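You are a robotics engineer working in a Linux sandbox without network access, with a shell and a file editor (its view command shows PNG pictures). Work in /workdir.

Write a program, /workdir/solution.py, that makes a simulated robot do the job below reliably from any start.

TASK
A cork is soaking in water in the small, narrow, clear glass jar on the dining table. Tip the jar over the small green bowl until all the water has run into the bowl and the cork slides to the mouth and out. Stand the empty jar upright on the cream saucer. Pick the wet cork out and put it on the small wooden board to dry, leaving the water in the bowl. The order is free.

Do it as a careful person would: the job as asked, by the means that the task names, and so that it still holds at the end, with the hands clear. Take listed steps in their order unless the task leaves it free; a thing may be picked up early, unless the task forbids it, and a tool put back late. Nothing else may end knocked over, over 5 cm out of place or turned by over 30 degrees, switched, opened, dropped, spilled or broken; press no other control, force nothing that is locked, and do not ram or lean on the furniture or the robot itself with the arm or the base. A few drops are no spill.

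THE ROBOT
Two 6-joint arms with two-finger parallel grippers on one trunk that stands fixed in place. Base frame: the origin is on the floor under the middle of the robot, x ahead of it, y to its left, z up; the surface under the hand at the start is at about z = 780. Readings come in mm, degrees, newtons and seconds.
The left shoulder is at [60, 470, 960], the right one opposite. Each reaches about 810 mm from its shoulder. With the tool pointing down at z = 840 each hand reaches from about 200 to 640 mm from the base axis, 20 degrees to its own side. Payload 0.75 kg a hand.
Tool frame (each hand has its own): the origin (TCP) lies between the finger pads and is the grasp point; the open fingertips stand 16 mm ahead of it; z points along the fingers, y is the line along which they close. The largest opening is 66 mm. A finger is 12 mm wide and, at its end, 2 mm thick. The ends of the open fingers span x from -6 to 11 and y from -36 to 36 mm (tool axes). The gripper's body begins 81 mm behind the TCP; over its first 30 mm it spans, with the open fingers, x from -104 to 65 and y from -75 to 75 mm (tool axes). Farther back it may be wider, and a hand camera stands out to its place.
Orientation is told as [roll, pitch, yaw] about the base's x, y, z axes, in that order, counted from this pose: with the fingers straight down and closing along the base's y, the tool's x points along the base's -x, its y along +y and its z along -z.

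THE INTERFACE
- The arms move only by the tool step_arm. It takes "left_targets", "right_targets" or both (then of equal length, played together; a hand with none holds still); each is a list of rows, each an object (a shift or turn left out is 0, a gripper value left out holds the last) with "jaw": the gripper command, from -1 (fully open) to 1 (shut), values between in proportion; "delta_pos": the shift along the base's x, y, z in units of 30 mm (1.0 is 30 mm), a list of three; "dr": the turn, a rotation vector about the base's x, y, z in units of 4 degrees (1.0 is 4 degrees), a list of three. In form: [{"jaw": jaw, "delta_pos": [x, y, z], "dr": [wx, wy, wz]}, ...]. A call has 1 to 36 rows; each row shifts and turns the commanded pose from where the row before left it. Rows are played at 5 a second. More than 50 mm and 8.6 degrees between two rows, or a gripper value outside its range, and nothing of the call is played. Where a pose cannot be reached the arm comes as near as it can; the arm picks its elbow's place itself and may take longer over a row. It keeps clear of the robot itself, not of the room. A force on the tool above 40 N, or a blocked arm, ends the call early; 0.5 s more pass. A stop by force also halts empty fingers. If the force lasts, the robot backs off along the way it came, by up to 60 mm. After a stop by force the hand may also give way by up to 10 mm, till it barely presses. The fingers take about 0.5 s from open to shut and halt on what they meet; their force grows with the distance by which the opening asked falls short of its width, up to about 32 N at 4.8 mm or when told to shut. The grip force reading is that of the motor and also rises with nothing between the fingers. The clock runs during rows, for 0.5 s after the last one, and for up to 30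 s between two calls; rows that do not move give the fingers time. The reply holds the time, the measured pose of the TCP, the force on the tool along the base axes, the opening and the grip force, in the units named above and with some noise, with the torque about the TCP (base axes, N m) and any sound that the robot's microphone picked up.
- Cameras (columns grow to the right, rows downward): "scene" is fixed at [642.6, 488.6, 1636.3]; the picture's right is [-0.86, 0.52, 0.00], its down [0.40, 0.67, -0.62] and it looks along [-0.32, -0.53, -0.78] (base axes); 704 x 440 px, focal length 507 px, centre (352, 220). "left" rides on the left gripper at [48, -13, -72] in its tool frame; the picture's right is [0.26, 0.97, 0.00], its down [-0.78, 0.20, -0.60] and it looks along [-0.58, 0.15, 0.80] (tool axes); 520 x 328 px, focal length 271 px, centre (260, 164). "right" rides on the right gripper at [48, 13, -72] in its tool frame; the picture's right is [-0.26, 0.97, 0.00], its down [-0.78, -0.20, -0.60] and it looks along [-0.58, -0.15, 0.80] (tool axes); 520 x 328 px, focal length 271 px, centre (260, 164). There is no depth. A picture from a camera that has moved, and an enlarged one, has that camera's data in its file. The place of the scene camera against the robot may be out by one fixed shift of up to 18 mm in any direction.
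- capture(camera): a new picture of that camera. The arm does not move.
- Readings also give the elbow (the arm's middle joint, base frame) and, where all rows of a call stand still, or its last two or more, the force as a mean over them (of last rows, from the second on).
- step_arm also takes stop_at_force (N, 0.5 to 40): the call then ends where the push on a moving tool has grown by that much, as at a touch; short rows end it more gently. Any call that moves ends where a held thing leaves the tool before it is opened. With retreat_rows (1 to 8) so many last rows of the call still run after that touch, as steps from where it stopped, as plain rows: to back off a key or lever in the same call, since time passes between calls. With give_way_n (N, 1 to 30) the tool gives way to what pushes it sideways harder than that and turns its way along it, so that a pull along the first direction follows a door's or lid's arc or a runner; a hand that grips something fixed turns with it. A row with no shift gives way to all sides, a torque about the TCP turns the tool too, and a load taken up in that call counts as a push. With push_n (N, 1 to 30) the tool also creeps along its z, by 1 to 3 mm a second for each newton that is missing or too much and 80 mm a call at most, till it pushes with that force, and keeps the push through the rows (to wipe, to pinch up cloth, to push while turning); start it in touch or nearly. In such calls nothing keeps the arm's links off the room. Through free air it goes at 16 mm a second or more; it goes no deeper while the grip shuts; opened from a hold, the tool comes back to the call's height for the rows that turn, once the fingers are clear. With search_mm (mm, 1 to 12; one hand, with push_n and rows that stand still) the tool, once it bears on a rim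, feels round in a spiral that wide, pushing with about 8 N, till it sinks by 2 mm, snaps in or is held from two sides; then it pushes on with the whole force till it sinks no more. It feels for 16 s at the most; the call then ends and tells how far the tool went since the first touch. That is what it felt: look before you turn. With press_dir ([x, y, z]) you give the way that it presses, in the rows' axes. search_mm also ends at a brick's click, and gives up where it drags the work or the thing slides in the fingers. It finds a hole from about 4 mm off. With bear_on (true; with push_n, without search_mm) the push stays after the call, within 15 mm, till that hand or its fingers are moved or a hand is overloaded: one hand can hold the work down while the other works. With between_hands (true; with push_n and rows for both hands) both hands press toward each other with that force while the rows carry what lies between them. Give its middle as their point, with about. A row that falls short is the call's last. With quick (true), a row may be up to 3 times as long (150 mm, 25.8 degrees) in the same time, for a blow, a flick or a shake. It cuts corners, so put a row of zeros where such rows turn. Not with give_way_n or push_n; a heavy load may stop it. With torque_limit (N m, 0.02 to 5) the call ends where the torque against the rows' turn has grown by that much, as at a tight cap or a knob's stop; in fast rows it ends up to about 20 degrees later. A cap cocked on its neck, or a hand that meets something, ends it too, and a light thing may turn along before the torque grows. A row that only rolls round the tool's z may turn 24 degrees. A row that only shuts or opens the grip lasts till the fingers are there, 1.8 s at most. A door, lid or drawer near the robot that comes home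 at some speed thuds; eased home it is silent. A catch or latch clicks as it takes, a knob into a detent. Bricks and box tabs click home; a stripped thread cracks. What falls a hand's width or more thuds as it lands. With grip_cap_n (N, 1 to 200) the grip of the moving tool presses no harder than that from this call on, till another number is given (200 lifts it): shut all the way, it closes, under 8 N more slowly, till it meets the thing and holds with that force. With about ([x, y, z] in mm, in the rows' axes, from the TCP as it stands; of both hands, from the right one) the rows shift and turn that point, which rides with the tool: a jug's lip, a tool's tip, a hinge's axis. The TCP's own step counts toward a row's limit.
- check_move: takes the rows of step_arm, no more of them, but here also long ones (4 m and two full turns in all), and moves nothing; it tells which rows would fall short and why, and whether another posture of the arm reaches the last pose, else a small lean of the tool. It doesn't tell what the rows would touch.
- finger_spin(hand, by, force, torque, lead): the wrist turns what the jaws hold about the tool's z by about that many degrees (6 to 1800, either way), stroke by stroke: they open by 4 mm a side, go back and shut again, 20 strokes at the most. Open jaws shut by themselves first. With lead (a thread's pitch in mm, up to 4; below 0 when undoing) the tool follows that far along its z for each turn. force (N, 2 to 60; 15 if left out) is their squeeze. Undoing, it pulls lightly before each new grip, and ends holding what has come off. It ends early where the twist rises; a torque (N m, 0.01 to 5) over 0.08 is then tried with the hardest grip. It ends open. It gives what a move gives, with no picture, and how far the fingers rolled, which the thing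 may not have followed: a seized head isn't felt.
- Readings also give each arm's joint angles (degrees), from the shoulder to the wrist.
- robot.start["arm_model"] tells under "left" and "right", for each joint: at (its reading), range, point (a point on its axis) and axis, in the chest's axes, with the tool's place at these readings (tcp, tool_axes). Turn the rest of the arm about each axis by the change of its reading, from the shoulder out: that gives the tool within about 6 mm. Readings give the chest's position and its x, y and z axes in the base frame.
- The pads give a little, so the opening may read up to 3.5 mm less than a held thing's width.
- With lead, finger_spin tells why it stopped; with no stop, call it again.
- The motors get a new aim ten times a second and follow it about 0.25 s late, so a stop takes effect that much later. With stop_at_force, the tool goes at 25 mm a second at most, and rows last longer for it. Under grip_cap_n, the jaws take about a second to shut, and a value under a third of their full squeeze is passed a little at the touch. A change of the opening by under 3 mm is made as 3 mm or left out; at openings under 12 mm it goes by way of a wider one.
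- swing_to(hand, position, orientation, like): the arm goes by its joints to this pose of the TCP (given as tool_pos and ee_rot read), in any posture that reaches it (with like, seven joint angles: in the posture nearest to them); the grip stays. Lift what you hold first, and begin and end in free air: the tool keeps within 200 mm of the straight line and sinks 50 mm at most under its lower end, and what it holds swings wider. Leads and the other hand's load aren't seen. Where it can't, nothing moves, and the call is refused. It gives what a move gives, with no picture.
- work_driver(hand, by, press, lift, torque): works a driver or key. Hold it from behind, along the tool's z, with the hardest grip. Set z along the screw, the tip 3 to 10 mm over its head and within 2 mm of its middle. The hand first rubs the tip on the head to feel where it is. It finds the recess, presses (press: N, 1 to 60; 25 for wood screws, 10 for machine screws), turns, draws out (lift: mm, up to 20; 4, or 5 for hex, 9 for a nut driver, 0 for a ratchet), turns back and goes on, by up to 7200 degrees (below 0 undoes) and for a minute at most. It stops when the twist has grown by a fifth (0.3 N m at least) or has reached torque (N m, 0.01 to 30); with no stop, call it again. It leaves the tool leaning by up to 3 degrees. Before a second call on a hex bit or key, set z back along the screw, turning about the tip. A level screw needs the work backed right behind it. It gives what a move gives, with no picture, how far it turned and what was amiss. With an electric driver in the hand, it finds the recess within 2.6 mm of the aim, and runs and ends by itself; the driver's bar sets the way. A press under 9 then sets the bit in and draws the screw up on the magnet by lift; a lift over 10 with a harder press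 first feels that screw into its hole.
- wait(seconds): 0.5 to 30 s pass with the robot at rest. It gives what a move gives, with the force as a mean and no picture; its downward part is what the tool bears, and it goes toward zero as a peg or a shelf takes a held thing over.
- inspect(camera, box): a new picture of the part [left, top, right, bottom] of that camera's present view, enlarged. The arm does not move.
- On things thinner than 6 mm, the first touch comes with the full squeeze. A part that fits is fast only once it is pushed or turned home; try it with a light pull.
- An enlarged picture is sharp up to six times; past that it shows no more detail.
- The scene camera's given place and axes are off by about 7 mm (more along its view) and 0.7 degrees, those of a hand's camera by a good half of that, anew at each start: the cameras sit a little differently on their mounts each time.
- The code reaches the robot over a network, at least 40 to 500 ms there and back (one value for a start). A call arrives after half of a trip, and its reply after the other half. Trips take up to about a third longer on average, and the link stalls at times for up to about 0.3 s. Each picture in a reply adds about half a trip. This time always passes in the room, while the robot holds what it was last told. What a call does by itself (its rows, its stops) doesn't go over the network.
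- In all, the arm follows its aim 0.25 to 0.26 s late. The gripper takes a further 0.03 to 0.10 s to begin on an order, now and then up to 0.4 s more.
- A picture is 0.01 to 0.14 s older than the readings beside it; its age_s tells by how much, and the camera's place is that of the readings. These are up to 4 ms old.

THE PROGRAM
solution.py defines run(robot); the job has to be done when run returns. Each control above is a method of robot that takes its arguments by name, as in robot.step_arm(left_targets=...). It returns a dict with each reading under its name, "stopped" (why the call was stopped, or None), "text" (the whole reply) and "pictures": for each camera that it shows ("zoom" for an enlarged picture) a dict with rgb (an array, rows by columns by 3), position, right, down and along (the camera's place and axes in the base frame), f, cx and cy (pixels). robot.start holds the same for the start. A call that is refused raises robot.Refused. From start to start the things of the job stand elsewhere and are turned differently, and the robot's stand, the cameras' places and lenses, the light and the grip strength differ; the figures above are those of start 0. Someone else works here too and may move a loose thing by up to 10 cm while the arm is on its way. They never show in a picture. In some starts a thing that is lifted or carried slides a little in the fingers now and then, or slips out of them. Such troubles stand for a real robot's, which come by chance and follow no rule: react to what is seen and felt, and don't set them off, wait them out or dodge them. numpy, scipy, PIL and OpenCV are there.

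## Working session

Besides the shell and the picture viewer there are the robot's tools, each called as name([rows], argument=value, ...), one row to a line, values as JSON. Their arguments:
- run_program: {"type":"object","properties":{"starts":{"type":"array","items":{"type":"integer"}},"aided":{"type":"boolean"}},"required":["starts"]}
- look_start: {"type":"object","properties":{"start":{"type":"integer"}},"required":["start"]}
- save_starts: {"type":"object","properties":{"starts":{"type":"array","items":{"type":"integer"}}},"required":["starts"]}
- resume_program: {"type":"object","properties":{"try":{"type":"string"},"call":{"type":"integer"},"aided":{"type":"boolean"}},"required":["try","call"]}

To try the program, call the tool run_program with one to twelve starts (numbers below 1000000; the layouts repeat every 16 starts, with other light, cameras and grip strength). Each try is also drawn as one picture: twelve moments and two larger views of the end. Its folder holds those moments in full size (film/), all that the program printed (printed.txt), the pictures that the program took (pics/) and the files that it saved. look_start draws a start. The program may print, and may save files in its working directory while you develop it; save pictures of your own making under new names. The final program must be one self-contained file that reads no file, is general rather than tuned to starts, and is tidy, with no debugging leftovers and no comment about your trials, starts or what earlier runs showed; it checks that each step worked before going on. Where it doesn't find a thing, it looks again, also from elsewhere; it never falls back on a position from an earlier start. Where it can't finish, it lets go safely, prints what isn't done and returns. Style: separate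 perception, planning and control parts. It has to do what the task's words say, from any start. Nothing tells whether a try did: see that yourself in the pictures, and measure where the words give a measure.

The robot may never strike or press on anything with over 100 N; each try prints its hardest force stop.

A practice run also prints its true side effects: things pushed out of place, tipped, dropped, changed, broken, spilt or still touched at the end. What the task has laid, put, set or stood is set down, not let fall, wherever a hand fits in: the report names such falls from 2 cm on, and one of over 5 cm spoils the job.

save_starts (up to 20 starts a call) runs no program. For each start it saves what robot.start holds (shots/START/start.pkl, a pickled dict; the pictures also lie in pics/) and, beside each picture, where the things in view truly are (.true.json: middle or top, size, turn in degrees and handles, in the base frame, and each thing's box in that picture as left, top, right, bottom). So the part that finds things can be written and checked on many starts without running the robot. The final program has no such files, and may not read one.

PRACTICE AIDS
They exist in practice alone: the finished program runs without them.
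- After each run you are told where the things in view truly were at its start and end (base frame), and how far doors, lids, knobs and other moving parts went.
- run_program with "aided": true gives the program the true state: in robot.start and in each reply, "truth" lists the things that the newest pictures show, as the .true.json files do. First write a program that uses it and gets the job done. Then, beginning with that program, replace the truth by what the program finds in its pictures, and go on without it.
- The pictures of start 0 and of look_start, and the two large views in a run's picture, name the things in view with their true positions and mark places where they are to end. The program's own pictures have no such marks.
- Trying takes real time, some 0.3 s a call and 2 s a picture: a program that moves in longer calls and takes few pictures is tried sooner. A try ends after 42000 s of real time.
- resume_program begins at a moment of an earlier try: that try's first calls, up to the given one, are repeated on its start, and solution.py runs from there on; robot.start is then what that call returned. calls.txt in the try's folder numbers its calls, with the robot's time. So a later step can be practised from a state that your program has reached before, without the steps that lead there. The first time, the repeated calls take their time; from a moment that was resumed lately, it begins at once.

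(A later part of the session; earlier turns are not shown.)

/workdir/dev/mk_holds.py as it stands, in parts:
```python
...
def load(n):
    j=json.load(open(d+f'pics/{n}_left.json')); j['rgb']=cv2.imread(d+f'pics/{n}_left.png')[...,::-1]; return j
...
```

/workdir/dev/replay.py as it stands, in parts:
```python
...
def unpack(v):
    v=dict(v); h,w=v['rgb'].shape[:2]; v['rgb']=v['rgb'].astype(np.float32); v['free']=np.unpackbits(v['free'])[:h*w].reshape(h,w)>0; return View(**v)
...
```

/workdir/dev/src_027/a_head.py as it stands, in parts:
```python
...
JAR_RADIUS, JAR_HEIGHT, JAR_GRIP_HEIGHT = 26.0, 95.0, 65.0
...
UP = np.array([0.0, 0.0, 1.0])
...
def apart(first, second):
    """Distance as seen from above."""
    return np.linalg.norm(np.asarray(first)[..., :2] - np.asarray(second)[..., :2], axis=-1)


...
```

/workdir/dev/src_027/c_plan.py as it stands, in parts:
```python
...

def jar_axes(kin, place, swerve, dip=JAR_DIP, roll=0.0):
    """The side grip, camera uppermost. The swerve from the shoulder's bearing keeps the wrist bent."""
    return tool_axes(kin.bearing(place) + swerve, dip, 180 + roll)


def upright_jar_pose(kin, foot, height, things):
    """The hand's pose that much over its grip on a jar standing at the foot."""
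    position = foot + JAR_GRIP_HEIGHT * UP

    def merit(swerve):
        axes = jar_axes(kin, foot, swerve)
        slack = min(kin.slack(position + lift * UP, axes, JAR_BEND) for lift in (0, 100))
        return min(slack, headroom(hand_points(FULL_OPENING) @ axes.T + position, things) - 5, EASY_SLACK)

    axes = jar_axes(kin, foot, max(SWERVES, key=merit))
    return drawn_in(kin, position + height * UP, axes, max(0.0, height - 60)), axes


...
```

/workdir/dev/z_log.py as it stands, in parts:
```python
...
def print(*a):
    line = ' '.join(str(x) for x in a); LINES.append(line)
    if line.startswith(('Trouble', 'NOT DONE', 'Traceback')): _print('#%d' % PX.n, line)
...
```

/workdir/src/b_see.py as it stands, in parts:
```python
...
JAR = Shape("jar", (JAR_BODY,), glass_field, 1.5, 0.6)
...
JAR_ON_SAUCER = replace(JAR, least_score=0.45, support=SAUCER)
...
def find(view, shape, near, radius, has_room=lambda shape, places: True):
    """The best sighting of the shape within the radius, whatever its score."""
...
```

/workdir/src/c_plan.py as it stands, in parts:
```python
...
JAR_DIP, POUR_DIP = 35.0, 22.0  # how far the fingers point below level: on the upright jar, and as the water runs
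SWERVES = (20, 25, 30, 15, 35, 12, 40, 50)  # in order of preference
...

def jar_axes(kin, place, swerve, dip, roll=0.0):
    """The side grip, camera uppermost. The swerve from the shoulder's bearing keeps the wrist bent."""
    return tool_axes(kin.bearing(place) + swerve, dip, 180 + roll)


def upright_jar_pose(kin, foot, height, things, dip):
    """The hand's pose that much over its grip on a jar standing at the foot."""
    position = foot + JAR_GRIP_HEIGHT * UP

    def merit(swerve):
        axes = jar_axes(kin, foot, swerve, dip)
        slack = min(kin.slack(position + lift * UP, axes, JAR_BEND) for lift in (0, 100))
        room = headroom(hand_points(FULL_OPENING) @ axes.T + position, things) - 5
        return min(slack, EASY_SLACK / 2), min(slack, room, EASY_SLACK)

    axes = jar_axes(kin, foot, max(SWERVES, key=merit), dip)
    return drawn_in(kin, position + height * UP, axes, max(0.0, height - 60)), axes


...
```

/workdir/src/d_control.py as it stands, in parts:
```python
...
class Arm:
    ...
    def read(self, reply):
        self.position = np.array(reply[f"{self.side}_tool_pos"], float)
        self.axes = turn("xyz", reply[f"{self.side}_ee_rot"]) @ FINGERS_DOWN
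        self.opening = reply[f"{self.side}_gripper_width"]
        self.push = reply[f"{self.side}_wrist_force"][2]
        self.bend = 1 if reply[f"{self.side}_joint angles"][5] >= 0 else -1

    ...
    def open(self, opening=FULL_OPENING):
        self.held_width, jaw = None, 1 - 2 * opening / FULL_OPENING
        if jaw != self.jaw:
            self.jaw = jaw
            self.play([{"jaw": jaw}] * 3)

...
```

```bash
cd /workdir; cat src/e_job.py; cat dev/z_log.py; cat dev/z_gen.py; ls runs
```

```text
# ======================================================================== the job

LOOKOUT_HEIGHT = 200.0
FIRST_LIFT = 30.0  # enough to clear the table and the saucer's rim
MOST_SLIDE, MOST_REGRIPS = 13.0, 4  # of the jar in the fingers
MOST_DRIFT = 12.0  # of the cork while the fingers come down around it
LAST_DIPS = (6.0, -5.0, -12.0)  # each further pour ends steeper


class Hand:
    """What both hands' steps share. Each step looks before it acts, checks the outcome and can be begun again."""
    bend = opening = rest_height = None

    def __init__(self, arm, scene):
        self.arm, self.scene = arm, scene

    def pose_over(self, place, height):
        raise NotImplementedError

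    def go(self, position, axes):
        self.arm.travel(position, axes, self.bend, self.scene)

    def lookouts(self, shape, near, height):
        """Places and heights to look from: over the place, where the scene camera points to, then all around."""
        yield near, height
        if height < LOOKOUT_HEIGHT - 30:
            yield near, LOOKOUT_HEIGHT
        if shape in self.scene.things:
            picture = self.arm.robot.capture(camera="scene")["pictures"]["scene"]
            seen = self.scene.survey(self.scene.view(picture), shape)
            if seen.sure:
                yield seen.place, LOOKOUT_HEIGHT
        for radius in (90, 220):
            for heading in range(0, 360, 60):
                place = near + radius * level(heading)
                if place[0] > TABLE_EDGE_X:
                    yield place, LOOKOUT_HEIGHT

    def seek(self, shape, near, first_height):
        for place, height in self.lookouts(shape, near, first_height):
            pose = self.pose_over(place, height)
            if self.arm.kin.slack(*pose, self.bend) > 0:
                self.go(*pose)
                seen = find(self.arm.view(), shape, place, MOVED_AT_MOST, self.scene.has_room)
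                if seen.sure:
                    return seen
        raise Trouble(f"the {shape.name} was not found")

    def approach(self, shape, near, heights):
        """Come down over a thing, looking at each height, and start over if it has moved."""
        for _ in range(4):
            seen = self.seek(shape, at_height(near, TABLE_Z), heights[0])
            for height in heights[1:]:
                self.arm.move(*self.pose_over(seen.place, height))
                closer = find(self.arm.view(), shape, seen.place, MOVED_AT_MOST)
                if not closer.confirms(seen):
                    near = closer.place if closer.sure else seen.place
                    break
                seen = closer
            else:
                return seen
        raise Trouble(f"the {shape.name} could not be kept in sight")

    def visit(self, shape, heights):
        """Approach the bowl, the saucer or the board, and note where it is."""
        self.scene.note(self.approach(shape, self.scene[shape].place, heights))
        return self.scene[shape]

    def put_back(self, slide=0.0):
        """Set down what the hand holds where it was taken."""
        position, axes = self.arm.taken_at
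        self.go(at_height(position, max(self.arm.position[2], position[2] + FIRST_LIFT)), axes)
        self.arm.set_down(position + slide * UP, axes, self.opening)

    def clear(self):
        """Take the hand out of the way, empty."""
        arm = self.arm
        if arm.holding:
            self.put_back()
        arm.let_go(self.opening)
        rest = at_height(arm.kin.shoulder + 440 * level(-12 * arm.kin.mirror), TABLE_Z)
        self.go(*self.pose_over(rest, self.rest_height))


class JarHand(Hand):
    bend, opening, rest_height = JAR_BEND, FULL_OPENING, 200.0

    def __init__(self, arm, scene):
        super().__init__(arm, scene)
        self.pours = self.regrips = 0
        self.tilt = 0.0  # how far the jar has swung in the fingers

    def pose_over(self, place, height):
        return upright_jar_pose(self.arm.kin, place, height, self.scene, JAR_DIP + self.tilt * self.arm.holding)

    def check_hold(self, view):
        """A jar that has slid far down in the fingers is put back, to be gripped anew."""
        slide = held_jar_slide(view)
        if slide > MOST_SLIDE and self.regrips < MOST_REGRIPS:
            self.regrips += 1
            self.put_back(slide)
            raise Trouble("the jar slid in the fingers")

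    def hold_jar(self):
        arm = self.arm
        if not arm.holding:
            arm.let_go(self.opening)
            near = arm.last_held_at
            if near is None:
                near = (self.visit(BOWL, (150,)).place + self.scene[SAUCER].place) / 2
            on_saucer = apart(near, self.scene[SAUCER].place) < SAUCER_RADIUS
            jar = self.approach(JAR_ON_SAUCER if on_saucer else JAR, near, (180, 105, 60))
            arm.descend(*self.pose_over(jar.place, 0))
            arm.grip(jar, 2 * JAR_RADIUS, 30)
            arm.rise(arm.position[2] + FIRST_LIFT)
            self.check_hold(arm.view())
        arm.rise(arm.taken_at[0][2] + FIRST_LIFT)

    def face_bowl(self, last_dip):
        """Bring the jar beside the bowl, see that the bowl is where it was, and give the path for the pour."""
        for _ in range(4):
            before = self.scene[BOWL].place
            self.go(*pour_path(self.arm.kin, self.scene, last_dip)[0])
            view = self.arm.view()
            self.check_hold(view)
            bowl = find(view, BOWL, before, MOVED_AT_MOST)
            if not bowl.sure:
                self.visit(BOWL, (120,))
            else:
                self.scene.note(bowl)
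            if apart(self.scene[BOWL].place, before) < 20:
                return pour_path(self.arm.kin, self.scene, last_dip)
        raise Trouble("the bowl could not be kept in sight")

    def cork_in_jar(self):
        """Look through the jar with the saucer behind it."""
        self.visit(SAUCER, (50,))
        view = self.arm.view()
        return share(view, cork_field, held_jar(JAR_RADIUS - 5, 5, 40) @ self.arm.axes.T + view.pivot) > 0.18

    def empty_jar(self):
        self.hold_jar()
        while not self.pours or self.cork_in_jar():
            if self.pours == len(LAST_DIPS):
                raise Trouble("the cork does not leave the jar")
            path = self.face_bowl(LAST_DIPS[self.pours])
            self.go(*path[0])
            self.arm.follow(path + path[-1:] * 9)
            self.pours += 1
            self.arm.follow([(position + 6 * UP, axes) for position, axes in path[:14:-2] + path[14::-1]])

    def stand_jar(self):
        self.hold_jar()
        floor = self.visit(SAUCER, (50, 45)).place + SAUCER_FLOOR * UP
        self.arm.set_down(*self.pose_over(floor, 0), self.opening)
        jar = find(self.arm.view(), JAR_ON_SAUCER, floor, 40)
        if not jar.sure or apart(jar.place, floor) > 25:
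            raise Trouble("the jar is not seen standing in the middle of the saucer")
        self.scene.note(jar)


class CorkHand(Hand):
    bend, opening, rest_height = CORK_BEND, CORK_OPENING, 260.0

    def __init__(self, arm, scene):
        super().__init__(arm, scene)
        self.grip_height = None

    def pose_over(self, place, height):
        """A held cork keeps the orientation in which it lay, and is carried low: look from farther back."""
        if self.arm.holding:
            return overhead_pose(self.arm.kin, place, height, self.arm.taken_at[1], 70.0)
        return overhead_pose(self.arm.kin, place, height)

    def cork_in_bowl(self):
        """Glare on the water may hide the cork, so a second look is taken from another side."""
        arm = self.arm
        floor = at_height(self.visit(BOWL, (190, 125)).place, CORK_IN_BOWL.ground_z)
        cork = find(arm.view(), CORK_IN_BOWL, floor, 50)
        if not cork.sure:
            axes = steep_axes(arm.kin, floor, arm.kin.bearing(floor) - 60)
            arm.move(*overhead_pose(arm.kin, floor, 120, axes))
            cork = find(arm.view(), CORK_IN_BOWL, floor, 50)
        return cork

    def cork_on_board(self):
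        board = self.visit(BOARD, (190,))
        top = at_height(board.place, CORK_ON_BOARD.ground_z)
        return find(self.arm.view().limited_to(board), CORK_ON_BOARD, top, 70)

    def locate_cork(self):
        """In the bowl, else on the board, else on the cloth around where it was lost."""
        on_board, in_bowl = self.cork_on_board(), self.cork_in_bowl()
        if in_bowl.sure or on_board.sure:
            return in_bowl if in_bowl.sure else on_board
        near = self.scene[BOWL].place if self.arm.last_held_at is None else self.arm.last_held_at
        return self.seek(CORK_ON_CLOTH, at_height(near, TABLE_Z), LOOKOUT_HEIGHT)

    def take(self, cork):
        """Turn the hand to the cork and look twice more. Narrow the fingers around it, and see that it stays."""
        arm, ground_z = self.arm, cork.shape.ground_z
        axes = cork_axes(arm.kin, cork, arm.kin.bearing(cork.place))
        for height in (80, 33):
            foot = at_height(cork.place, ground_z)
            arm.move(*overhead_pose(arm.kin, foot, cork.height + height, axes))
            shape = cork.shape if height > 50 else replace(cork.shape, bodies=(cork.body,))
            closer = find(arm.view(), shape, foot, 40)
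            if not closer.sure or apart(closer.place, cork.place) > 25:
                raise Trouble("the cork could not be kept in sight")
            cork = replace(closer, shape=cork.shape)
            axes = cork_axes(arm.kin, cork, heading_of(-axes[:, 0]))
            arm.open(self.opening)
        point, way = cork_grip_point(cork, axes, self.scene[BOWL]), axes[:, 2]
        arm.descend(point - 20 * way, axes, way)
        arm.touch_down(point[2] + 8, way)
        arm.open(SNUG_OPENING)
        arm.touch_down(point[2], way)
        last = find(arm.view(), cork.shape, at_height(cork.place, ground_z), 40)
        if last.sure and apart(last.place, cork.place) > MOST_DRIFT:
            raise Trouble("the cork moved from between the fingers")
        arm.grip(cork, 2 * CORK_RADIUS, 15)
        self.grip_height = arm.position[2] - ground_z

    def dry_cork(self):
        arm = self.arm
        if not arm.holding:
            arm.let_go(self.opening)
            arm.open()
            self.take(self.locate_cork())
        arm.rise(TABLE_Z + 105)
        top = at_height(self.visit(BOARD, (100,)).place, CORK_ON_BOARD.ground_z)
        arm.set_down(top + self.grip_height * UP, arm.taken_at[1], self.opening)
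        arm.open()
        if not self.cork_on_board().sure:
            raise Trouble("the cork is not seen on the board")


def attempt(step, tries):
    """Tells whether the step worked in that many tries."""
    for _ in range(tries):
        try:
            step()
            return True
        except Trouble as trouble:
            print(f"Trouble: {trouble}.")
    return False


def run(robot):
    arms = Arm(robot, "left"), Arm(robot, "right")
    scene = Scene(robot.start["pictures"]["scene"], [arm.camera.first_view for arm in arms])
    left, right = JarHand(arms[0], scene), CorkHand(arms[1], scene)
    attempt(right.clear, 2)
    done = {"pour the water and the cork into the bowl": attempt(left.empty_jar, 9),
            "stand the jar on the saucer": attempt(left.stand_jar, 5),
            "clear the left hand": attempt(left.clear, 2),
            "put the cork on the board": left.pours > 0 and attempt(right.dry_cork, 9),
            "clear the right hand": attempt(right.clear, 2)}
    for step, worked in done.items():
        print(f"{'Done' if worked else 'NOT DONE'}: {step}.")


# ---------------- development logging
import pickle, time, traceback
np.set_printoptions(suppress=True, linewidth=220, precision=1)
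LOG = []
_print = print
LINES = []
def print(*a):
    line = ' '.join(str(x) for x in a); LINES.append(line)
    if line.startswith(('Trouble', 'NOT DONE', 'Traceback')): _print('#%d' % PX.n, line)
_run, _find, _follow, _share, _view = run, find, Arm.follow, share, Arm.view
class Proxy:
    def __init__(s, robot): s.r = robot; s.start = robot.start; s.Refused = robot.Refused; s.n = 0; s.clock = 0
    def __getattr__(s, name):
        def call(**kw):
            r = getattr(s.r, name)(**kw); s.n += 1; s.clock = r.get('clock', s.clock)
            LOG.append(('call', s.n, name, kw, {k: v for k, v in r.items() if k != 'pictures'}))
            extra = [l for l in r['text'].split('\n') if l and 'clock' in r and not l.startswith(('left_', 'right_', 'chest', 'clock', 'truth')) and 'allow a turn' not in l and 'stops so far' not in l]
            if extra or r['stopped']: print('   TEXT', r['stopped'], extra)
            if 'truth' in r:
                for t in r['truth']:
                    if 'foot_top_z' in t:
                        now = (np.array(t['centre']), t.get('tilt')); old = TRUE.get(t['name'])
                        if old is None or np.linalg.norm(now[0] - old[0]) > 1.9 or abs(now[1] - old[1]) > 2:
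                            if t['name'] in ('glass jar', 'cork', 'bowl', 'saucer', 'wooden board') or old: print('      true', t['name'], now[0], 'tilt', now[1], 'yaw', t['yaw'])
                            TRUE[t['name']] = now
            if name == 'step_arm' and len({tuple(x) for x in kw.get('left_targets', kw.get('right_targets'))}) == 1:
                side = 'left' if 'left_targets' in kw else 'right'; print('#%d jaw' % s.n, r[side + '_gripper_width'], r[side + '_grip_force'], r[side + '_tool_pos'])
            return r
        return call
TRUE = {}
def find(view, shape, near, radius, *a, **k):
    t = time.process_time(); s = _find(view, shape, near, radius, *a, **k); full = shape if any(v is shape for v in globals().values()) else [v for v in globals().values() if isinstance(v, Shape) and v.field is shape.field and v.name == shape.name and v.least_score == shape.least_score and any(b is s.body for b in v.bodies)][-1]; bi = [i for i, b in enumerate(full.bodies) if b is s.body][0]
    print('#%d   find %s %.2f' % (PX.n, shape.name, s.score), 'b%d' % bi, s.place, 'yaw %.0f' % s.yaw, 'lean', np.array(s.lean), 'moved', s.place - near, '%.2fs' % (time.process_time() - t))
    LOG.append(('find', PX.n, [n for n, v in globals().items() if v is full][0], pack(view) if view.pivot is None else None, (near, radius, (), {}), (s.place, s.yaw, s.score, s.lean, bi)))
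    return s
def pack(view): return dict(view.__dict__, rgb=view.rgb.astype(np.float16), free=np.packbits(view.free))
def share(view, field, points):
    x = _share(view, field, points); print('#%d   share %s %.3f' % (PX.n, field.__name__, x))
    LOG.append(('share', PX.n, field.__name__, points, x)); return x
def follow(s, poses, in_free_air=True):
    q0 = s.kin.joints(*s.pose, s.bend); trim = s.trim.copy(); way = s.way.copy()
    try: return _follow(s, poses, in_free_air)
    finally:
        q = s.kin.joints(*s.pose, s.bend); qd = s.kin.joints(*poses[-1], s.bend); r = [x for x in LOG if x[0] == 'call'][-1][4]
        LOG.append(('move', PX.n, s.side, q0, qd, q, s.kin.joints(*s.aim, s.bend), way, s.way.copy(), trim, in_free_air))
        print('#%d %s t=%.1f n=%d' % (PX.n, s.side[0], PX.clock, len(poses)), poses[-1][0], 'err', s.position - poses[-1][0], 'dq', q - qd, 'way', ''.join('-0+'[int(w) + 1] for w in s.way), 'F', r.get(s.side + '_wrist_force'), 'w', s.opening)
def view(s):
    old = s.camera.shift; v = _view(s)
    if np.linalg.norm(s.camera.shift - old) > .5: print('      mount', s.side, s.camera.shift)
    LOG.append(('view', PX.n, s.side, pack(v), s.pose, s.opening, s.holding))
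    return v
Arm.follow, Arm.view = follow, view
def run(robot):
    global PX
    PX = Proxy(robot); LOG.append(('start', robot.start))
    for t in robot.start.get('truth', []):
        if t['name'] in ('glass jar', 'cork', 'bowl', 'saucer', 'wooden board'): TRUE[t['name']] = (np.array(t['centre']), t['tilt']); print('      true', t['name'], t['centre'])
    try: _run(PX)
    except Exception: print(traceback.format_exc())
    finally: pickle.dump(LOG, open('log.pkl', 'wb')); open('log.txt', 'w').write('\n'.join(LINES) + '\n')

# ---------------- experiment: easing the grip on a pivoted jar
def gen(robot):
    arms = Arm(robot, "left"), Arm(robot, "right")
    scene = Scene(robot.start["pictures"]["scene"], [arm.camera.first_view for arm in arms])
    left, right = JarHand(arms[0], scene), CorkHand(arms[1], scene); arm = left.arm; kin = arm.kin
    rng = np.random.default_rng(int(abs(robot.start['left_tool_pos'][1]) * 10))
    def last(): return [x for x in LOG if x[0] == 'call' and any(t['name'] == 'glass jar' for t in x[4].get('truth', []))][-1][4]
    def true(): return [t for t in last()['truth'] if t['name'] == 'glass jar'][0]
    def ease(h):
        floor = scene[SAUCER].place + SAUCER_FLOOR * UP; left.tilt = 0
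        arm.move(*left.pose_over(floor, h - 65 + 45)); arm.move(*left.pose_over(floor, h - 65 + 18), 9.0)
        for cap in (30, 10, 5, 3, 2, 1, 1):
            arm.play([{"jaw": 1.0}] * 5, grip_cap_n=cap); t = true()
            print('EASE', cap, 'tilt', t['tilt'], t['centre'], t['foot_top_z'], 'w', arm.opening, 'f', last()['left_grip_force'])
        arm.play([{"jaw": 1.0}] * 3, grip_cap_n=30); print('EASE back', true()['tilt'], true()['centre'])
    def cycle(delta):
        h = rng.uniform(64, 80); floor = scene[SAUCER].place + SAUCER_FLOOR * UP
        left.tilt = 0; left.go(*left.pose_over(floor, 60)); jar = find(arm.view(), JAR_ON_SAUCER, floor, 30)
        place = jar.place if jar.score > .65 else floor
        p, axes = upright_jar_pose(kin, place, 0, scene, JAR_DIP + delta); place = at_height(place, floor[2]) + delta * .12 * level(heading_of(axes[:, 2]))
        arm.move(place + (h + 60) * UP, axes); arm.descend(place + h * UP, axes); arm.grip(jar, 52, 30); arm.rise(arm.position[2] + 40)
        print('CYCLE', delta, h); ease(h); left.tilt = max(0, true()['tilt'] - 3); stand()
    def stand():
        floor = left.visit(SAUCER, (55, 50)).place + SAUCER_FLOOR * UP
        arm.set_down(*left.pose_over(floor, 0), 66); print('SET', true())
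    right.clear(); attempt(left.empty_jar, 5); print('CYCLE', 0, 65); ease(65); stand()
    for delta in (40, 25): cycle(delta)
_run = gen
002_start13
003_start0
004_start1
004_start13
004_start8
005_start16
005_start18
005_start19
005_start21
005_start23
005_start24
005_start25
005_start27
005_start28
005_start29
005_start30
005_start31
006_start19
007_start30
010_start17
010_start18
010_start19
010_start20
010_start22
010_start23
010_start24
010_start25
010_start26
010_start28
010_start29
010_start30
011_start200
011_start201
011_start202
011_start203
011_start204
011_start205
011_start206
011_start207
011_start208
011_start209
011_start210
011_start211
015_start201
015_start207
015_start400
015_start401
015_start402
015_start403
015_start404
015_start405
015_start406
015_start408
015_start409
015_start411
016_start416
016_start418
016_start421
016_start423
016_start424
016_start425
016_start427
016_start428
017_start416
017_start423
017_start430
017_start431
017_start432
017_start434
017_start435
017_start438
018_start433
018_start436
018_start437
018_start439
018_start440
018_start441
018_start442
018_start443
018_start444
018_start445
018_start446
018_start447
019_start443
020_start448
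020_start450
020_start451
020_start454
020_start456
020_start457
020_start459
020_start460
020_start472
020_start473
020_start475
020_start476
021_start1008
021_start1009
021_start1010
021_start1011
021_start1012
021_start1013
021_start1014
021_start1015
021_start1016
021_start1017
021_start1018
021_start1019
027_start1020
027_start1021
027_start1022
027_start1023
027_start1024
027_start1025
027_start1026
027_start1027
027_start1028
027_start1032
027_start2035
027_start2047
028_start1020
028_start1028
029_start480
029_start481
029_start482
029_start485
029_start488
029_start492
030_start483
030_start484
030_start486
030_start487
030_start492
030_start504
031_start485
031_start489
031_start491
031_start508
032_start482
032_start483
032_start488
```

```bash
cd /workdir; cp -r src dev/src_032
python - <<'E'
import re
p='src/e_job.py'; s=open(p).read()
s=s.replace("""        self.tilt = 0.0  # how far the jar has swung in the fingers
""","")
s=s.replace("self.scene, JAR_DIP + self.tilt * self.arm.holding)","self.scene)")
open(p,'w').write(s)
p='src/c_plan.py'; s=open(p).read()
s=s.replace("def upright_jar_pose(kin, foot, height, things, dip):","def upright_jar_pose(kin, foot, height, things):")
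s=s.replace("def jar_axes(kin, place, swerve, dip, roll=0.0):","def jar_axes(kin, place, swerve, dip=JAR_DIP, roll=0.0):")
s=s.replace("axes = jar_axes(kin, foot, swerve, dip)\n","axes = jar_axes(kin, foot, swerve)\n")
s=s.replace("axes = jar_axes(kin, foot, max(SWERVES, key=merit), dip)\n","axes = jar_axes(kin, foot, max(SWERVES, key=merit))\n")
open(p,'w').write(s)
E
diff -r dev/src_032 src; dev/build.sh; cd dev; cat t_sl2.py; cat mk_holds.py; ls -la /tmp/*.pkl
```

```text
diff -r dev/src_032/c_plan.py src/c_plan.py
127c127
< def jar_axes(kin, place, swerve, dip, roll=0.0):
---
> def jar_axes(kin, place, swerve, dip=JAR_DIP, roll=0.0):
132c132
< def upright_jar_pose(kin, foot, height, things, dip):
---
> def upright_jar_pose(kin, foot, height, things):
137c137
<         axes = jar_axes(kin, foot, swerve, dip)
---
>         axes = jar_axes(kin, foot, swerve)
142c142
<     axes = jar_axes(kin, foot, max(SWERVES, key=merit), dip)
---
>     axes = jar_axes(kin, foot, max(SWERVES, key=merit))
diff -r dev/src_032/e_job.py src/e_job.py
93d92
<         self.tilt = 0.0  # how far the jar has swung in the fingers
96c95
<         return upright_jar_pose(self.arm.kin, place, height, self.scene, JAR_DIP + self.tilt * self.arm.holding)
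---
>         return upright_jar_pose(self.arm.kin, place, height, self.scene)
1198 solution.py
from replay import *
from multiprocessing import Pool
def one(d):
    out=[];prev=False
    for x,lv,T in events(d):
        if x[0]=='view' and x[2]=='left':
            if x[6] and (not prev or ALL):
                v=unpack(x[3]); foot=v.pivot-JAR_GRIP_HEIGHT*UP; t=time.process_time()
                F=[find(v,JAR,foot-s*UP,12) for s in range(-12,40,4)]; sc=np.array([f.score for f in F]); sl=np.array([foot[2]-f.place[2] for f in F]); b=sc.argmax()
                other=sc[np.abs(sl-sl[b])>12].max()
                out.append('%-13s #%3d true %3.0f est %3.0f score %.2f other %.2f  %s  %.1fs'%(d,x[1],foot[2]-(T['glass jar']['centre'][2]-47.5),sl[b],sc[b],other,' '.join('%2.0f'%(100*s) for s in sc),time.process_time()-t))
            prev=x[6]
    return out
ALL=sys.argv[1]=='all'
for o in Pool(2).imap(one,sys.argv[2:]): print('\n'.join(o),flush=True)
"""views of the held, upright jar with its true tilt and grip height"""
from replay import *
def pack(view): return dict(view.__dict__, rgb=view.rgb.astype(np.float16), free=np.packbits(view.free))
out=[]
for d in sorted(os.listdir('../runs')):
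    if int(d[:3])<15 or not os.path.exists(f'../runs/{d}/log.pkl'): continue
    seen=set()
    for x,lv,T in events(d):
        if x[0]=='view' and x[2]=='left' and x[6] and 'glass jar' in T:
            p,A=x[4]; key=tuple(np.round(p/3))
            if key in seen: continue
            seen.add(key); J=T['glass jar']
            out.append((d,x[1],x[3],A,J['tilt'],p[2]-J['centre'][2]+47.5,apart(p,T['saucer']['centre'])<50))
st=None
d='/workdir/runs/027_start1028/'; st=pickle.load(open('../runs/028_start1028/log.pkl','rb'))[0][1]
def load(n):
    j=json.load(open(d+f'pics/{n}_left.json')); j['rgb']=cv2.imread(d+f'pics/{n}_left.png')[...,::-1]; return j
cam=HandCamera(st['pictures']['left'],np.array(st['left_tool_pos']),gt.rot_of(st['left_ee_rot']),66)
for n in ('005','008','010','012'): cam.view(load(n),66)
for n in ('017','020','030','034','043','048'):
    v=cam.view(load(n),47); out.append(('027_1028',int(n),pack(v),v.axes.T@cam.axes,-1,-1,n in('030','043','048')))
pickle.dump(out,open('/tmp/holds.pkl','wb')); print(len(out))
-rw-r--r-- 1 agent agent     32602 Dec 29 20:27 /tmp/bfalse.pkl
-rw-r--r-- 1 agent agent 179810230 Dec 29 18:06 /tmp/bfit.pkl
-rw-r--r-- 1 agent agent     27996 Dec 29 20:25 /tmp/bread.pkl
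-rw-r--r-- 1 agent agent     63923 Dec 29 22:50 /tmp/glassR.pkl
-rw-r--r-- 1 agent agent 245634720 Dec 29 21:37 /tmp/holds.pkl
-rw-r--r-- 1 agent agent 513416993 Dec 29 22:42 /tmp/jars.pkl
-rw-r--r-- 1 agent agent     56934 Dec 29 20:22 /tmp/sc2.pkl
-rw-r--r-- 1 agent agent     41925 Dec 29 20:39 /tmp/sc3.pkl
-rw-r--r-- 1 agent agent 253890245 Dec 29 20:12 /tmp/scenes.pkl
-rw-r--r-- 1 agent agent 131714870 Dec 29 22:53 /tmp/sholds.pkl
```

```bash
cd /workdir/dev; cat > t_sl3.py <<'E'
from replay import *
from multiprocessing import Pool
H=pickle.load(open('/tmp/holds.pkl','rb'))
def one(i):
    d,n,pv,A,tilt,h,on=H[i]
    if on: return None
    v=unpack(pv); foot=v.pivot-JAR_GRIP_HEIGHT*UP
    j=max((find(v,JAR,foot-s*UP,12) for s in range(-12,40,4)),key=lambda s:s.score)
    return d,n,h-65,foot[2]-j.place[2],j.score,tilt
R=[r for r in Pool(2).imap(one,range(len(H))) if r]
a=np.array([r[2:] for r in R]); print(len(a))
for lo,hi in((0,.6),(.6,.65),(.65,.7),(.7,.75),(.75,.8),(.8,.85),(.85,.9),(.9,1.1)):
    m=(a[:,2]>=lo)&(a[:,2]<hi); e=a[m,1]-a[m,0]
    if m.any(): print(lo,hi,m.sum(),'err med %.1f  max %.1f min %.1f'%(np.median(e),e.max(),e.min()))
for r in R:
    if r[2]>10 or r[3]>10: print(r[0],r[1],'true %.0f est %.0f score %.2f tilt %.0f'%r[2:])
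E
time python t_sl3.py; cat mk_jars.py
```

```text
109
0 0.6 4 err med 28.2  max 91.6 min -7.7
0.6 0.65 8 err med -1.8  max 26.8 min -6.2
0.65 0.7 4 err med -3.7  max 23.7 min -4.7
0.7 0.75 7 err med -4.7  max -0.4 min -6.3
0.75 0.8 10 err med -3.9  max -0.5 min -5.5
0.8 0.85 24 err med -3.3  max 66.3 min -7.5
0.85 0.9 22 err med -2.7  max 66.1 min -6.7
0.9 1.1 30 err med -1.1  max 4.5 min -7.1
016_start425 16 true 34 est 27 score 0.95 tilt 0
017_start416 17 true 30 est 25 score 0.85 tilt 0
017_start423 18 true 30 est 31 score 0.95 tilt 1
017_start430 18 true 22 est 15 score 0.82 tilt 0
017_start430 20 true 23 est 21 score 0.79 tilt 1
017_start431 18 true 22 est 19 score 0.93 tilt 1
017_start431 20 true 23 est 19 score 0.94 tilt 1
017_start432 18 true 27 est 22 score 0.88 tilt 1
017_start432 20 true 27 est 22 score 0.84 tilt 1
017_start434 17 true 19 est 17 score 0.83 tilt 1
017_start434 19 true 18 est 17 score 0.84 tilt 1
017_start435 17 true 28 est 26 score 0.89 tilt 2
017_start435 19 true 28 est 25 score 0.84 tilt 1
017_start438 17 true 27 est 26 score 0.95 tilt 1
018_start439 15 true 31 est 33 score 0.96 tilt 0
018_start440 17 true 30 est 25 score 0.90 tilt 1
018_start440 39 true 4 est 30 score 0.56 tilt 1
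018_start442 18 true 28 est 28 score 0.91 tilt 0
018_start443 17 true 30 est 23 score 0.93 tilt 1
018_start445 18 true 31 est 26 score 0.92 tilt 1
018_start446 18 true -1 est 28 score 0.43 tilt 1
020_start450 15 true 29 est 27 score 0.91 tilt 0
020_start473 15 true 4 est 31 score 0.61 tilt 1
028_start1020 18 true -1 est 23 score 0.68 tilt 1
027_1028 34 true -66 est 26 score 0.57 tilt -1
from replay import *
OUT=[]
for d in sorted(os.listdir('../runs')):
    if int(d[:3])<10 or not os.path.exists(f'../runs/{d}/log.pkl'): continue
    got=set(); seq=[]
    for x,last,T in events(d):
        if x[0]=='find' and x[2] in('JAR','JAR_ON_SAUCER') and x[3] is None and x[1] not in got and not last[6]:
            got.add(x[1]); J=T.get('glass jar')
            OUT.append(dict(d=d,n=x[1],name=x[2],view=last[3],pose=last[4],near=x[4][0],radius=x[4][1],res=x[5],true=J))
pickle.dump(OUT,open('/tmp/jars.pkl','wb')); print(len(OUT))
import itertools
for d,g in itertools.groupby(OUT,key=lambda o:o['d']):
    print(d,' '.join(('s' if o['name']!='JAR' else '')+'%.2f'%o['res'][2] for o in g))
real	1m12.629s
user	1m57.538s
sys	0m11.636s
```

```bash
cd /workdir/dev; cat > t_js2.py <<'E'
from replay import *
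from multiprocessing import Pool
H=[o for o in pickle.load(open('/tmp/jars.pkl','rb')) if o['name']!='JAR']
def one(i):
    o=H[i]; v=unpack(o['view']); j=find(v,JAR_ON_SAUCER,o['near'],o['radius'])
    return o['d'],o['n'],o['res'][2],j.score,apart(j.place,o['near']),apart(j.place,o['res'][0])
R=list(Pool(2).imap(one,range(len(H))))
a=np.array([r[2:] for r in R]); print(len(a),'old',np.percentile(a[:,0],[0,5,25,50]),'new',np.percentile(a[:,1],[0,5,25,50]))
for r in sorted(R,key=lambda r:r[3])[:10]: print(r[0],r[1],'old %.2f new %.2f from near %.0f from old %.0f'%r[2:])
print('max from near',np.sort(a[:,2])[-6:])
E
python t_js2.py; python mock.py 2>&1 | tail -12
```

```text
153 old [0.2 0.3 0.6 0.8] new [0.2 0.4 0.8 0.9]
029_start485 51 old 0.25 new 0.23 from near 14 from old 1
029_start485 58 old 0.24 new 0.23 from near 5 from old 0
029_start485 65 old 0.30 new 0.26 from near 3 from old 0
029_start485 53 old 0.24 new 0.26 from near 20 from old 0
029_start485 60 old 0.27 new 0.27 from near 21 from old 2
029_start485 67 old 0.30 new 0.28 from near 21 from old 0
029_start485 46 old 0.31 new 0.30 from near 16 from old 0
029_start485 72 old 0.39 new 0.40 from near 4 from old 0
029_start485 49 old 0.46 new 0.45 from near 10 from old 2
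029_start485 63 old 0.47 new 0.46 from near 5 from old 1
max from near [20.2 21.1 21.2 21.5 23.4 25.1]
4 clock 129 calls 65 pics 22
5 clock 127 calls 65 pics 22
6 clock 123 calls 63 pics 22
7 clock 127 calls 64 pics 22
8 clock 132 calls 64 pics 22
9 clock 130 calls 63 pics 22
10 clock 123 calls 62 pics 22
11 clock 122 calls 61 pics 22
12 clock 128 calls 64 pics 22
13 clock 133 calls 66 pics 22
14 clock 126 calls 64 pics 22
15 clock 126 calls 65 pics 22
```

run_program(starts=[3000,3001,3002,3003,3004,3005,3006,3007,3008,3009,3010,3011])

```text
start 3000: the program ran to its end; ended at 168 s after 86 calls; force stops 0; side effects: none; picture: runs/033_start3000/film.png
truly, at the start (base frame, mm): glass jar middle [470.0, 70.0, 828.0], turned -90.0 degrees; bowl middle [555.0, -90.0, 812.0], turned -13.0 degrees; saucer middle [470.0, 230.0, 789.0], turned -90.0 degrees; wooden board middle [470.0, -280.0, 791.0], turned -90.0 degrees
truly, at the end (base frame, mm): glass jar middle [471.0, 229.0, 833.0], turned -77.0 degrees; bowl middle [555.0, -90.0, 811.0], turned -13.0 degrees; saucer middle [470.0, 230.0, 789.0], turned -90.0 degrees; cork middle [467.0, -275.0, 813.0], turned -81.0 degrees; wooden board middle [471.0, -283.0, 791.0], turned -90.0 degrees
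Done: pour the water and the cork into the bowl.
Done: stand the jar on the saucer.
Done: clear the left hand.
Done: put the cork on the board.
Done: clear the right hand.

start 3001: the program ran to its end; ended at 135 s after 84 calls; force stops 0; side effects: none; picture: runs/033_start3001/film.png
truly, at the start (base frame, mm): glass jar middle [420.0, 120.0, 828.0], turned -90.0 degrees; bowl middle [504.0, -34.0, 812.0], turned -136.0 degrees; saucer middle [420.0, 280.0, 789.0], turned -90.0 degrees; cork middle [420.0, 120.0, 812.0], turned -91.0 degrees; wooden board middle [420.0, -230.0, 791.0], turned -90.0 degrees
truly, at the end (base frame, mm): glass jar middle [419.0, 285.0, 833.0], turned -74.0 degrees; bowl middle [504.0, -34.0, 811.0], turned -136.0 degrees; saucer middle [420.0, 280.0, 789.0], turned -90.0 degrees; cork middle [417.0, -235.0, 821.0], turned -99.0 degrees; wooden board middle [420.0, -230.0, 791.0], turned -90.0 degrees
Done: pour the water and the cork into the bowl.
Done: stand the jar on the saucer.
Done: clear the left hand.
Done: put the cork on the board.
Done: clear the right hand.

start 3002: the program ran to its end; ended at 141 s after 85 calls; force stops 0; side effects: none; picture: runs/033_start3002/film.png
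truly, at the start (base frame, mm): glass jar middle [470.0, 70.0, 828.0], turned -90.0 degrees; bowl middle [403.0, -65.0, 812.0], turned 29.0 degrees; saucer middle [470.0, 230.0, 789.0], turned -90.0 degrees; cork middle [470.0, 70.0, 810.0], turned -90.0 degrees; wooden board middle [470.0, -280.0, 791.0], turned -90.0 degrees
truly, at the end (base frame, mm): glass jar middle [471.0, 233.0, 833.0], turned -75.0 degrees; bowl middle [403.0, -65.0, 811.0], turned 29.0 degrees; saucer middle [471.0, 230.0, 789.0], turned -90.0 degrees; cork middle [474.0, -285.0, 812.0], turned 128.0 degrees; wooden board middle [469.0, -280.0, 791.0], turned -89.0 degrees
Done: pour the water and the cork into the bowl.
Done: stand the jar on the saucer.
Done: clear the left hand.
Done: put the cork on the board.
Done: clear the right hand.

start 3003: the program ran to its end; ended at 158 s after 85 calls; force stops 0; side effects: none; picture: runs/033_start3003/film.png
truly, at the start (base frame, mm): glass jar middle [470.0, 70.0, 828.0], turned -90.0 degrees; bowl middle [510.0, -67.0, 812.0], turned 81.0 degrees; saucer middle [470.0, 230.0, 789.0], turned -90.0 degrees; wooden board middle [470.0, -280.0, 791.0], turned -90.0 degrees
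truly, at the end (base frame, mm): glass jar middle [473.0, 235.0, 833.0], turned -75.0 degrees; bowl middle [510.0, -67.0, 811.0], turned 81.0 degrees; saucer middle [472.0, 229.0, 789.0], turned -90.0 degrees; cork middle [472.0, -278.0, 813.0], turned 54.0 degrees; wooden board middle [469.0, -280.0, 791.0], turned -90.0 degrees
Done: pour the water and the cork into the bowl.
Done: stand the jar on the saucer.
Done: clear the left hand.
Done: put the cork on the board.
Done: clear the right hand.

start 3004: the program ran to its end; ended at 139 s after 87 calls; force stops 0; side effects: none; picture: runs/033_start3004/film.png
truly, at the start (base frame, mm): glass jar middle [470.0, 20.0, 828.0], turned -90.0 degrees; bowl middle [514.0, -120.0, 812.0], turned 63.0 degrees; saucer middle [470.0, 180.0, 789.0], turned -90.0 degrees; wooden board middle [470.0, -330.0, 791.0], turned -90.0 degrees
truly, at the end (base frame, mm): glass jar middle [473.0, 182.0, 833.0], turned -85.0 degrees; bowl middle [514.0, -120.0, 811.0], turned 63.0 degrees; saucer middle [470.0, 180.0, 789.0], turned -90.0 degrees; cork middle [486.0, -338.0, 813.0], turned -105.0 degrees; wooden board middle [469.0, -331.0, 791.0], turned -90.0 degrees
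Done: pour the water and the cork into the bowl.
Done: stand the jar on the saucer.
Done: clear the left hand.
Done: put the cork on the board.
Done: clear the right hand.

start 3005: the program ran to its end; ended at 182 s after 122 calls; force stops 0; side effects: none; picture: runs/033_start3005/film.png
truly, at the start (base frame, mm): glass jar middle [470.0, 20.0, 828.0], turned -90.0 degrees; bowl middle [367.0, -140.0, 812.0], turned 160.0 degrees; saucer middle [470.0, 180.0, 789.0], turned -90.0 degrees; wooden board middle [470.0, -330.0, 791.0], turned -90.0 degrees
truly, at the end (base frame, mm): glass jar middle [474.0, 186.0, 833.0], turned -103.0 degrees; bowl middle [367.0, -140.0, 811.0], turned 160.0 degrees; saucer middle [470.0, 180.0, 789.0], turned -90.0 degrees; cork middle [469.0, -325.0, 813.0], turned -120.0 degrees; wooden board middle [469.0, -330.0, 791.0], turned -90.0 degrees
Trouble: the left hand lost its hold.
Trouble: the jar slid in the fingers.
Done: pour the water and the cork into the bowl.
Done: stand the jar on the saucer.
Done: clear the left hand.
Done: put the cork on the board.
Done: clear the right hand.

start 3006: the program ran to its end; ended at 157 s after 105 calls; force stops 0; side effects: none; picture: runs/033_start3006/film.png
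truly, at the start (base frame, mm): glass jar middle [470.0, 20.0, 828.0], turned -90.0 degrees; bowl middle [404.0, -142.0, 811.0], turned 74.0 degrees; saucer middle [470.0, 180.0, 789.0], turned -90.0 degrees; wooden board middle [470.0, -330.0, 791.0], turned -90.0 degrees
truly, at the end (base frame, mm): glass jar middle [481.0, 184.0, 833.0], turned -83.0 degrees; bowl middle [404.0, -142.0, 811.0], turned 74.0 degrees; saucer middle [471.0, 180.0, 789.0], turned -90.0 degrees; cork middle [465.0, -336.0, 813.0], turned 76.0 degrees; wooden board middle [469.0, -331.0, 791.0], turned -90.0 degrees
Trouble: the jar slid in the fingers.
Done: pour the water and the cork into the bowl.
Done: stand the jar on the saucer.
Done: clear the left hand.
Done: put the cork on the board.
Done: clear the right hand.

start 3007: the program ran to its end; ended at 134 s after 87 calls; force stops 0; side effects: none; picture: runs/033_start3007/film.png
truly, at the start (base frame, mm): glass jar middle [520.0, 20.0, 828.0], turned -90.0 degrees; bowl middle [446.0, -130.0, 811.0], turned -119.0 degrees; saucer middle [520.0, 180.0, 789.0], turned -90.0 degrees; wooden board middle [520.0, -330.0, 791.0], turned -90.0 degrees
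truly, at the end (base frame, mm): glass jar middle [526.0, 178.0, 833.0], turned -80.0 degrees; bowl middle [446.0, -130.0, 811.0], turned -119.0 degrees; saucer middle [520.0, 181.0, 789.0], turned -90.0 degrees; cork middle [517.0, -326.0, 813.0], turned -52.0 degrees; wooden board middle [520.0, -331.0, 791.0], turned -90.0 degrees
Done: pour the water and the cork into the bowl.
Done: stand the jar on the saucer.
Done: clear the left hand.
Done: put the cork on the board.
Done: clear the right hand.

start 3008: the program ran to its end; ended at 141 s after 84 calls; force stops 0; side effects: none; picture: runs/033_start3008/film.png
truly, at the start (base frame, mm): glass jar middle [470.0, 70.0, 828.0], turned -90.0 degrees; bowl middle [402.0, -70.0, 811.0], turned -136.0 degrees; saucer middle [470.0, 230.0, 789.0], turned -90.0 degrees; wooden board middle [470.0, -280.0, 791.0], turned -90.0 degrees
truly, at the end (base frame, mm): glass jar middle [473.0, 235.0, 833.0], turned -75.0 degrees; bowl middle [402.0, -70.0, 811.0], turned -136.0 degrees; saucer middle [471.0, 230.0, 789.0], turned -90.0 degrees; cork middle [469.0, -277.0, 813.0], turned 70.0 degrees; wooden board middle [469.0, -280.0, 791.0], turned -90.0 degrees
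Done: pour the water and the cork into the bowl.
Done: stand the jar on the saucer.
Done: clear the left hand.
Done: put the cork on the board.
Done: clear the right hand.

start 3009: the program ran to its end; ended at 133 s after 83 calls; force stops 0; side effects: none; picture: runs/033_start3009/film.png
truly, at the start (base frame, mm): glass jar middle [420.0, 120.0, 828.0], turned -90.0 degrees; bowl middle [418.0, -43.0, 812.0], turned -122.0 degrees; saucer middle [420.0, 280.0, 789.0], turned -90.0 degrees; cork middle [420.0, 120.0, 811.0], turned -90.0 degrees; wooden board middle [420.0, -230.0, 791.0], turned -90.0 degrees
truly, at the end (base frame, mm): glass jar middle [423.0, 276.0, 833.0], turned -76.0 degrees; bowl middle [418.0, -43.0, 811.0], turned -122.0 degrees; saucer middle [420.0, 280.0, 789.0], turned -90.0 degrees; cork middle [419.0, -231.0, 813.0], turned 105.0 degrees; wooden board middle [420.0, -230.0, 791.0], turned -90.0 degrees
Done: pour the water and the cork into the bowl.
Done: stand the jar on the saucer.
Done: clear the left hand.
Done: put the cork on the board.
Done: clear the right hand.

start 3010: the program ran to its end; ended at 136 s after 87 calls; force stops 0; side effects: none; picture: runs/033_start3010/film.png
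truly, at the start (base frame, mm): glass jar middle [470.0, 120.0, 828.0], turned -90.0 degrees; bowl middle [434.0, -22.0, 812.0], turned -152.0 degrees; saucer middle [470.0, 280.0, 789.0], turned -90.0 degrees; cork middle [470.0, 120.0, 811.0], turned -88.0 degrees; wooden board middle [470.0, -230.0, 791.0], turned -90.0 degrees
truly, at the end (base frame, mm): glass jar middle [472.0, 284.0, 833.0], turned -72.0 degrees; bowl middle [434.0, -22.0, 811.0], turned -152.0 degrees; saucer middle [469.0, 280.0, 789.0], turned -90.0 degrees; cork middle [472.0, -231.0, 813.0], turned -100.0 degrees; wooden board middle [471.0, -230.0, 791.0], turned -90.0 degrees
Done: pour the water and the cork into the bowl.
Done: stand the jar on the saucer.
Done: clear the left hand.
Done: put the cork on the board.
Done: clear the right hand.

start 3011: the program ran to its end; ended at 139 s after 86 calls; force stops 0; side effects: none; picture: runs/033_start3011/film.png
truly, at the start (base frame, mm): glass jar middle [470.0, 120.0, 828.0], turned -90.0 degrees; bowl middle [396.0, -33.0, 812.0], turned 0.0 degrees; saucer middle [470.0, 280.0, 789.0], turned -90.0 degrees; wooden board middle [470.0, -230.0, 791.0], turned -90.0 degrees
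truly, at the end (base frame, mm): glass jar middle [472.0, 280.0, 833.0], turned -75.0 degrees; bowl middle [396.0, -33.0, 811.0], turned 0.0 degrees; saucer middle [470.0, 280.0, 789.0], turned -90.0 degrees; cork middle [468.0, -234.0, 813.0], turned 103.0 degrees; wooden board middle [471.0, -230.0, 791.0], turned -90.0 degrees
Done: pour the water and the cork into the bowl.
Done: stand the jar on the saucer.
Done: clear the left hand.
Done: put the cork on the board.
Done: clear the right hand.
```

```bash
cd /workdir; cp solution.py dev/solution_033.py; rm -rf dev/src_033; cp -r src dev/src_033; ls runs | grep 033; ls runs/033_start3005 runs/033_start3005/film; cat runs/033_start3005/calls.txt | head -70
```

```text
033_start3000
033_start3001
033_start3002
033_start3003
033_start3004
033_start3005
033_start3006
033_start3007
033_start3008
033_start3009
033_start3010
033_start3011
runs/033_start3005:
calls.txt
film
film.png
pics
printed.txt
solution.py

runs/033_start3005/film:
00_0s.png
01_13s.png
02_33s.png
03_44s.png
04_55s.png
05_71s.png
06_90s.png
07_110s.png
08_124s.png
09_142s.png
10_170s.png
11_182s.png
1 5.2 s step_arm
2 8.8 s swing_to
3 9.8 s step_arm
4 9.9 s capture
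5 12.9 s step_arm
6 13.0 s capture
7 15.3 s step_arm
8 15.3 s capture
9 17.2 s step_arm
10 17.2 s capture
11 18.8 s step_arm
12 21.0 s step_arm
13 22.4 s step_arm
14 23.6 s step_arm
15 23.7 s capture
16 27.1 s step_arm
17 28.7 s step_arm
18 30.3 s step_arm
19 31.9 s step_arm
20 32.9 s step_arm
21 34.5 s step_arm
22 34.5 s capture
23 36.8 s step_arm
24 36.9 s capture
25 38.5 s step_arm
26 38.5 s capture
27 39.9 s step_arm
28 42.1 s step_arm
29 43.5 s step_arm
30 44.7 s step_arm
31 44.8 s capture
32 47.0 s step_arm
33 48.2 s step_arm
34 49.4 s step_arm
35 50.5 s step_arm
36 51.6 s step_arm
37 53.0 s step_arm
38 54.8 s step_arm
39 56.0 s step_arm
40 57.2 s step_arm
41 58.6 s step_arm
42 58.7 s capture
43 60.4 s step_arm
44 60.5 s capture
45 62.0 s step_arm
46 62.1 s capture
47 63.5 s step_arm
48 65.7 s step_arm
49 67.0 s step_arm
50 68.2 s step_arm
51 68.3 s capture
52 71.1 s step_arm
53 71.2 s capture
54 73.6 s step_arm
55 73.7 s capture
56 83.0 s step_arm
57 89.8 s step_arm
58 97.7 s step_arm
59 98.5 s step_arm
60 102.1 s step_arm
61 102.2 s capture
62 102.4 s capture
63 102.5 s capture
64 103.6 s step_arm
65 103.7 s capture
66 105.2 s step_arm
67 106.4 s step_arm
68 107.6 s step_arm
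69 108.8 s step_arm
70 110.0 s step_arm
```

View /workdir/runs/033_start3005/film.png

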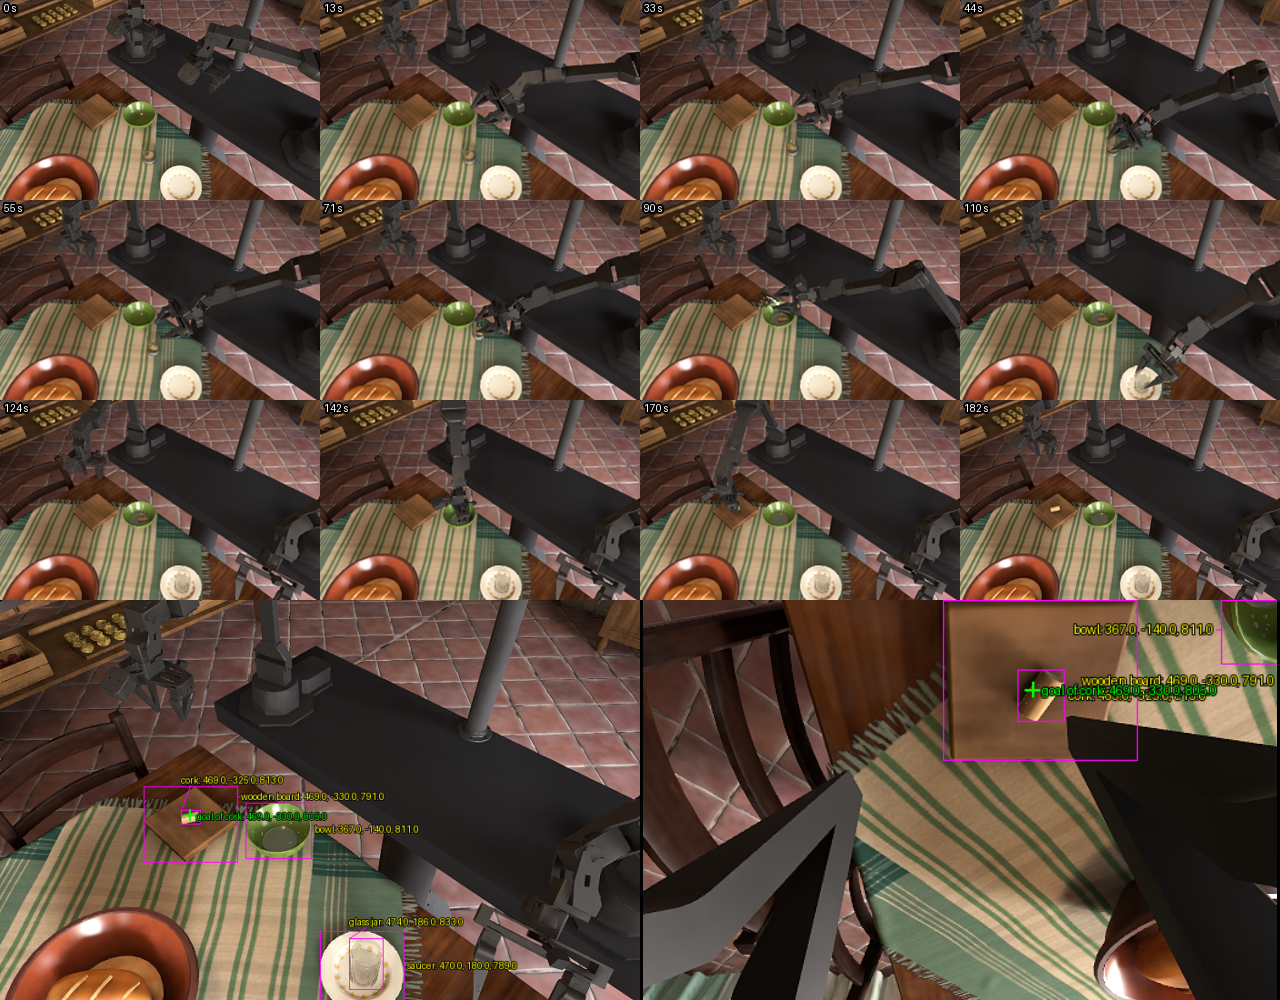

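```bash
cd /workdir/dev; cat > ends.py <<'E'
import sys,glob,cv2,numpy as np
T=[]
for d in sorted(glob.glob('../runs/%s_*'%sys.argv[1])):
    im=cv2.imread(d+'/film.png')[600:,:640].copy(); cv2.putText(im,d.split('start')[1],(4,22),0,.8,(255,255,255),2); T.append(im)
for k in range(0,len(T),6):
    t=T[k:k+6]; t+=[t[0]*0]*(6-len(t)); cv2.imwrite('m%d.png'%(k//6),np.vstack([np.hstack(t[i:i+2]) for i in (0,2,4)]))
E
python ends.py 033
```

```text
(no output)
```

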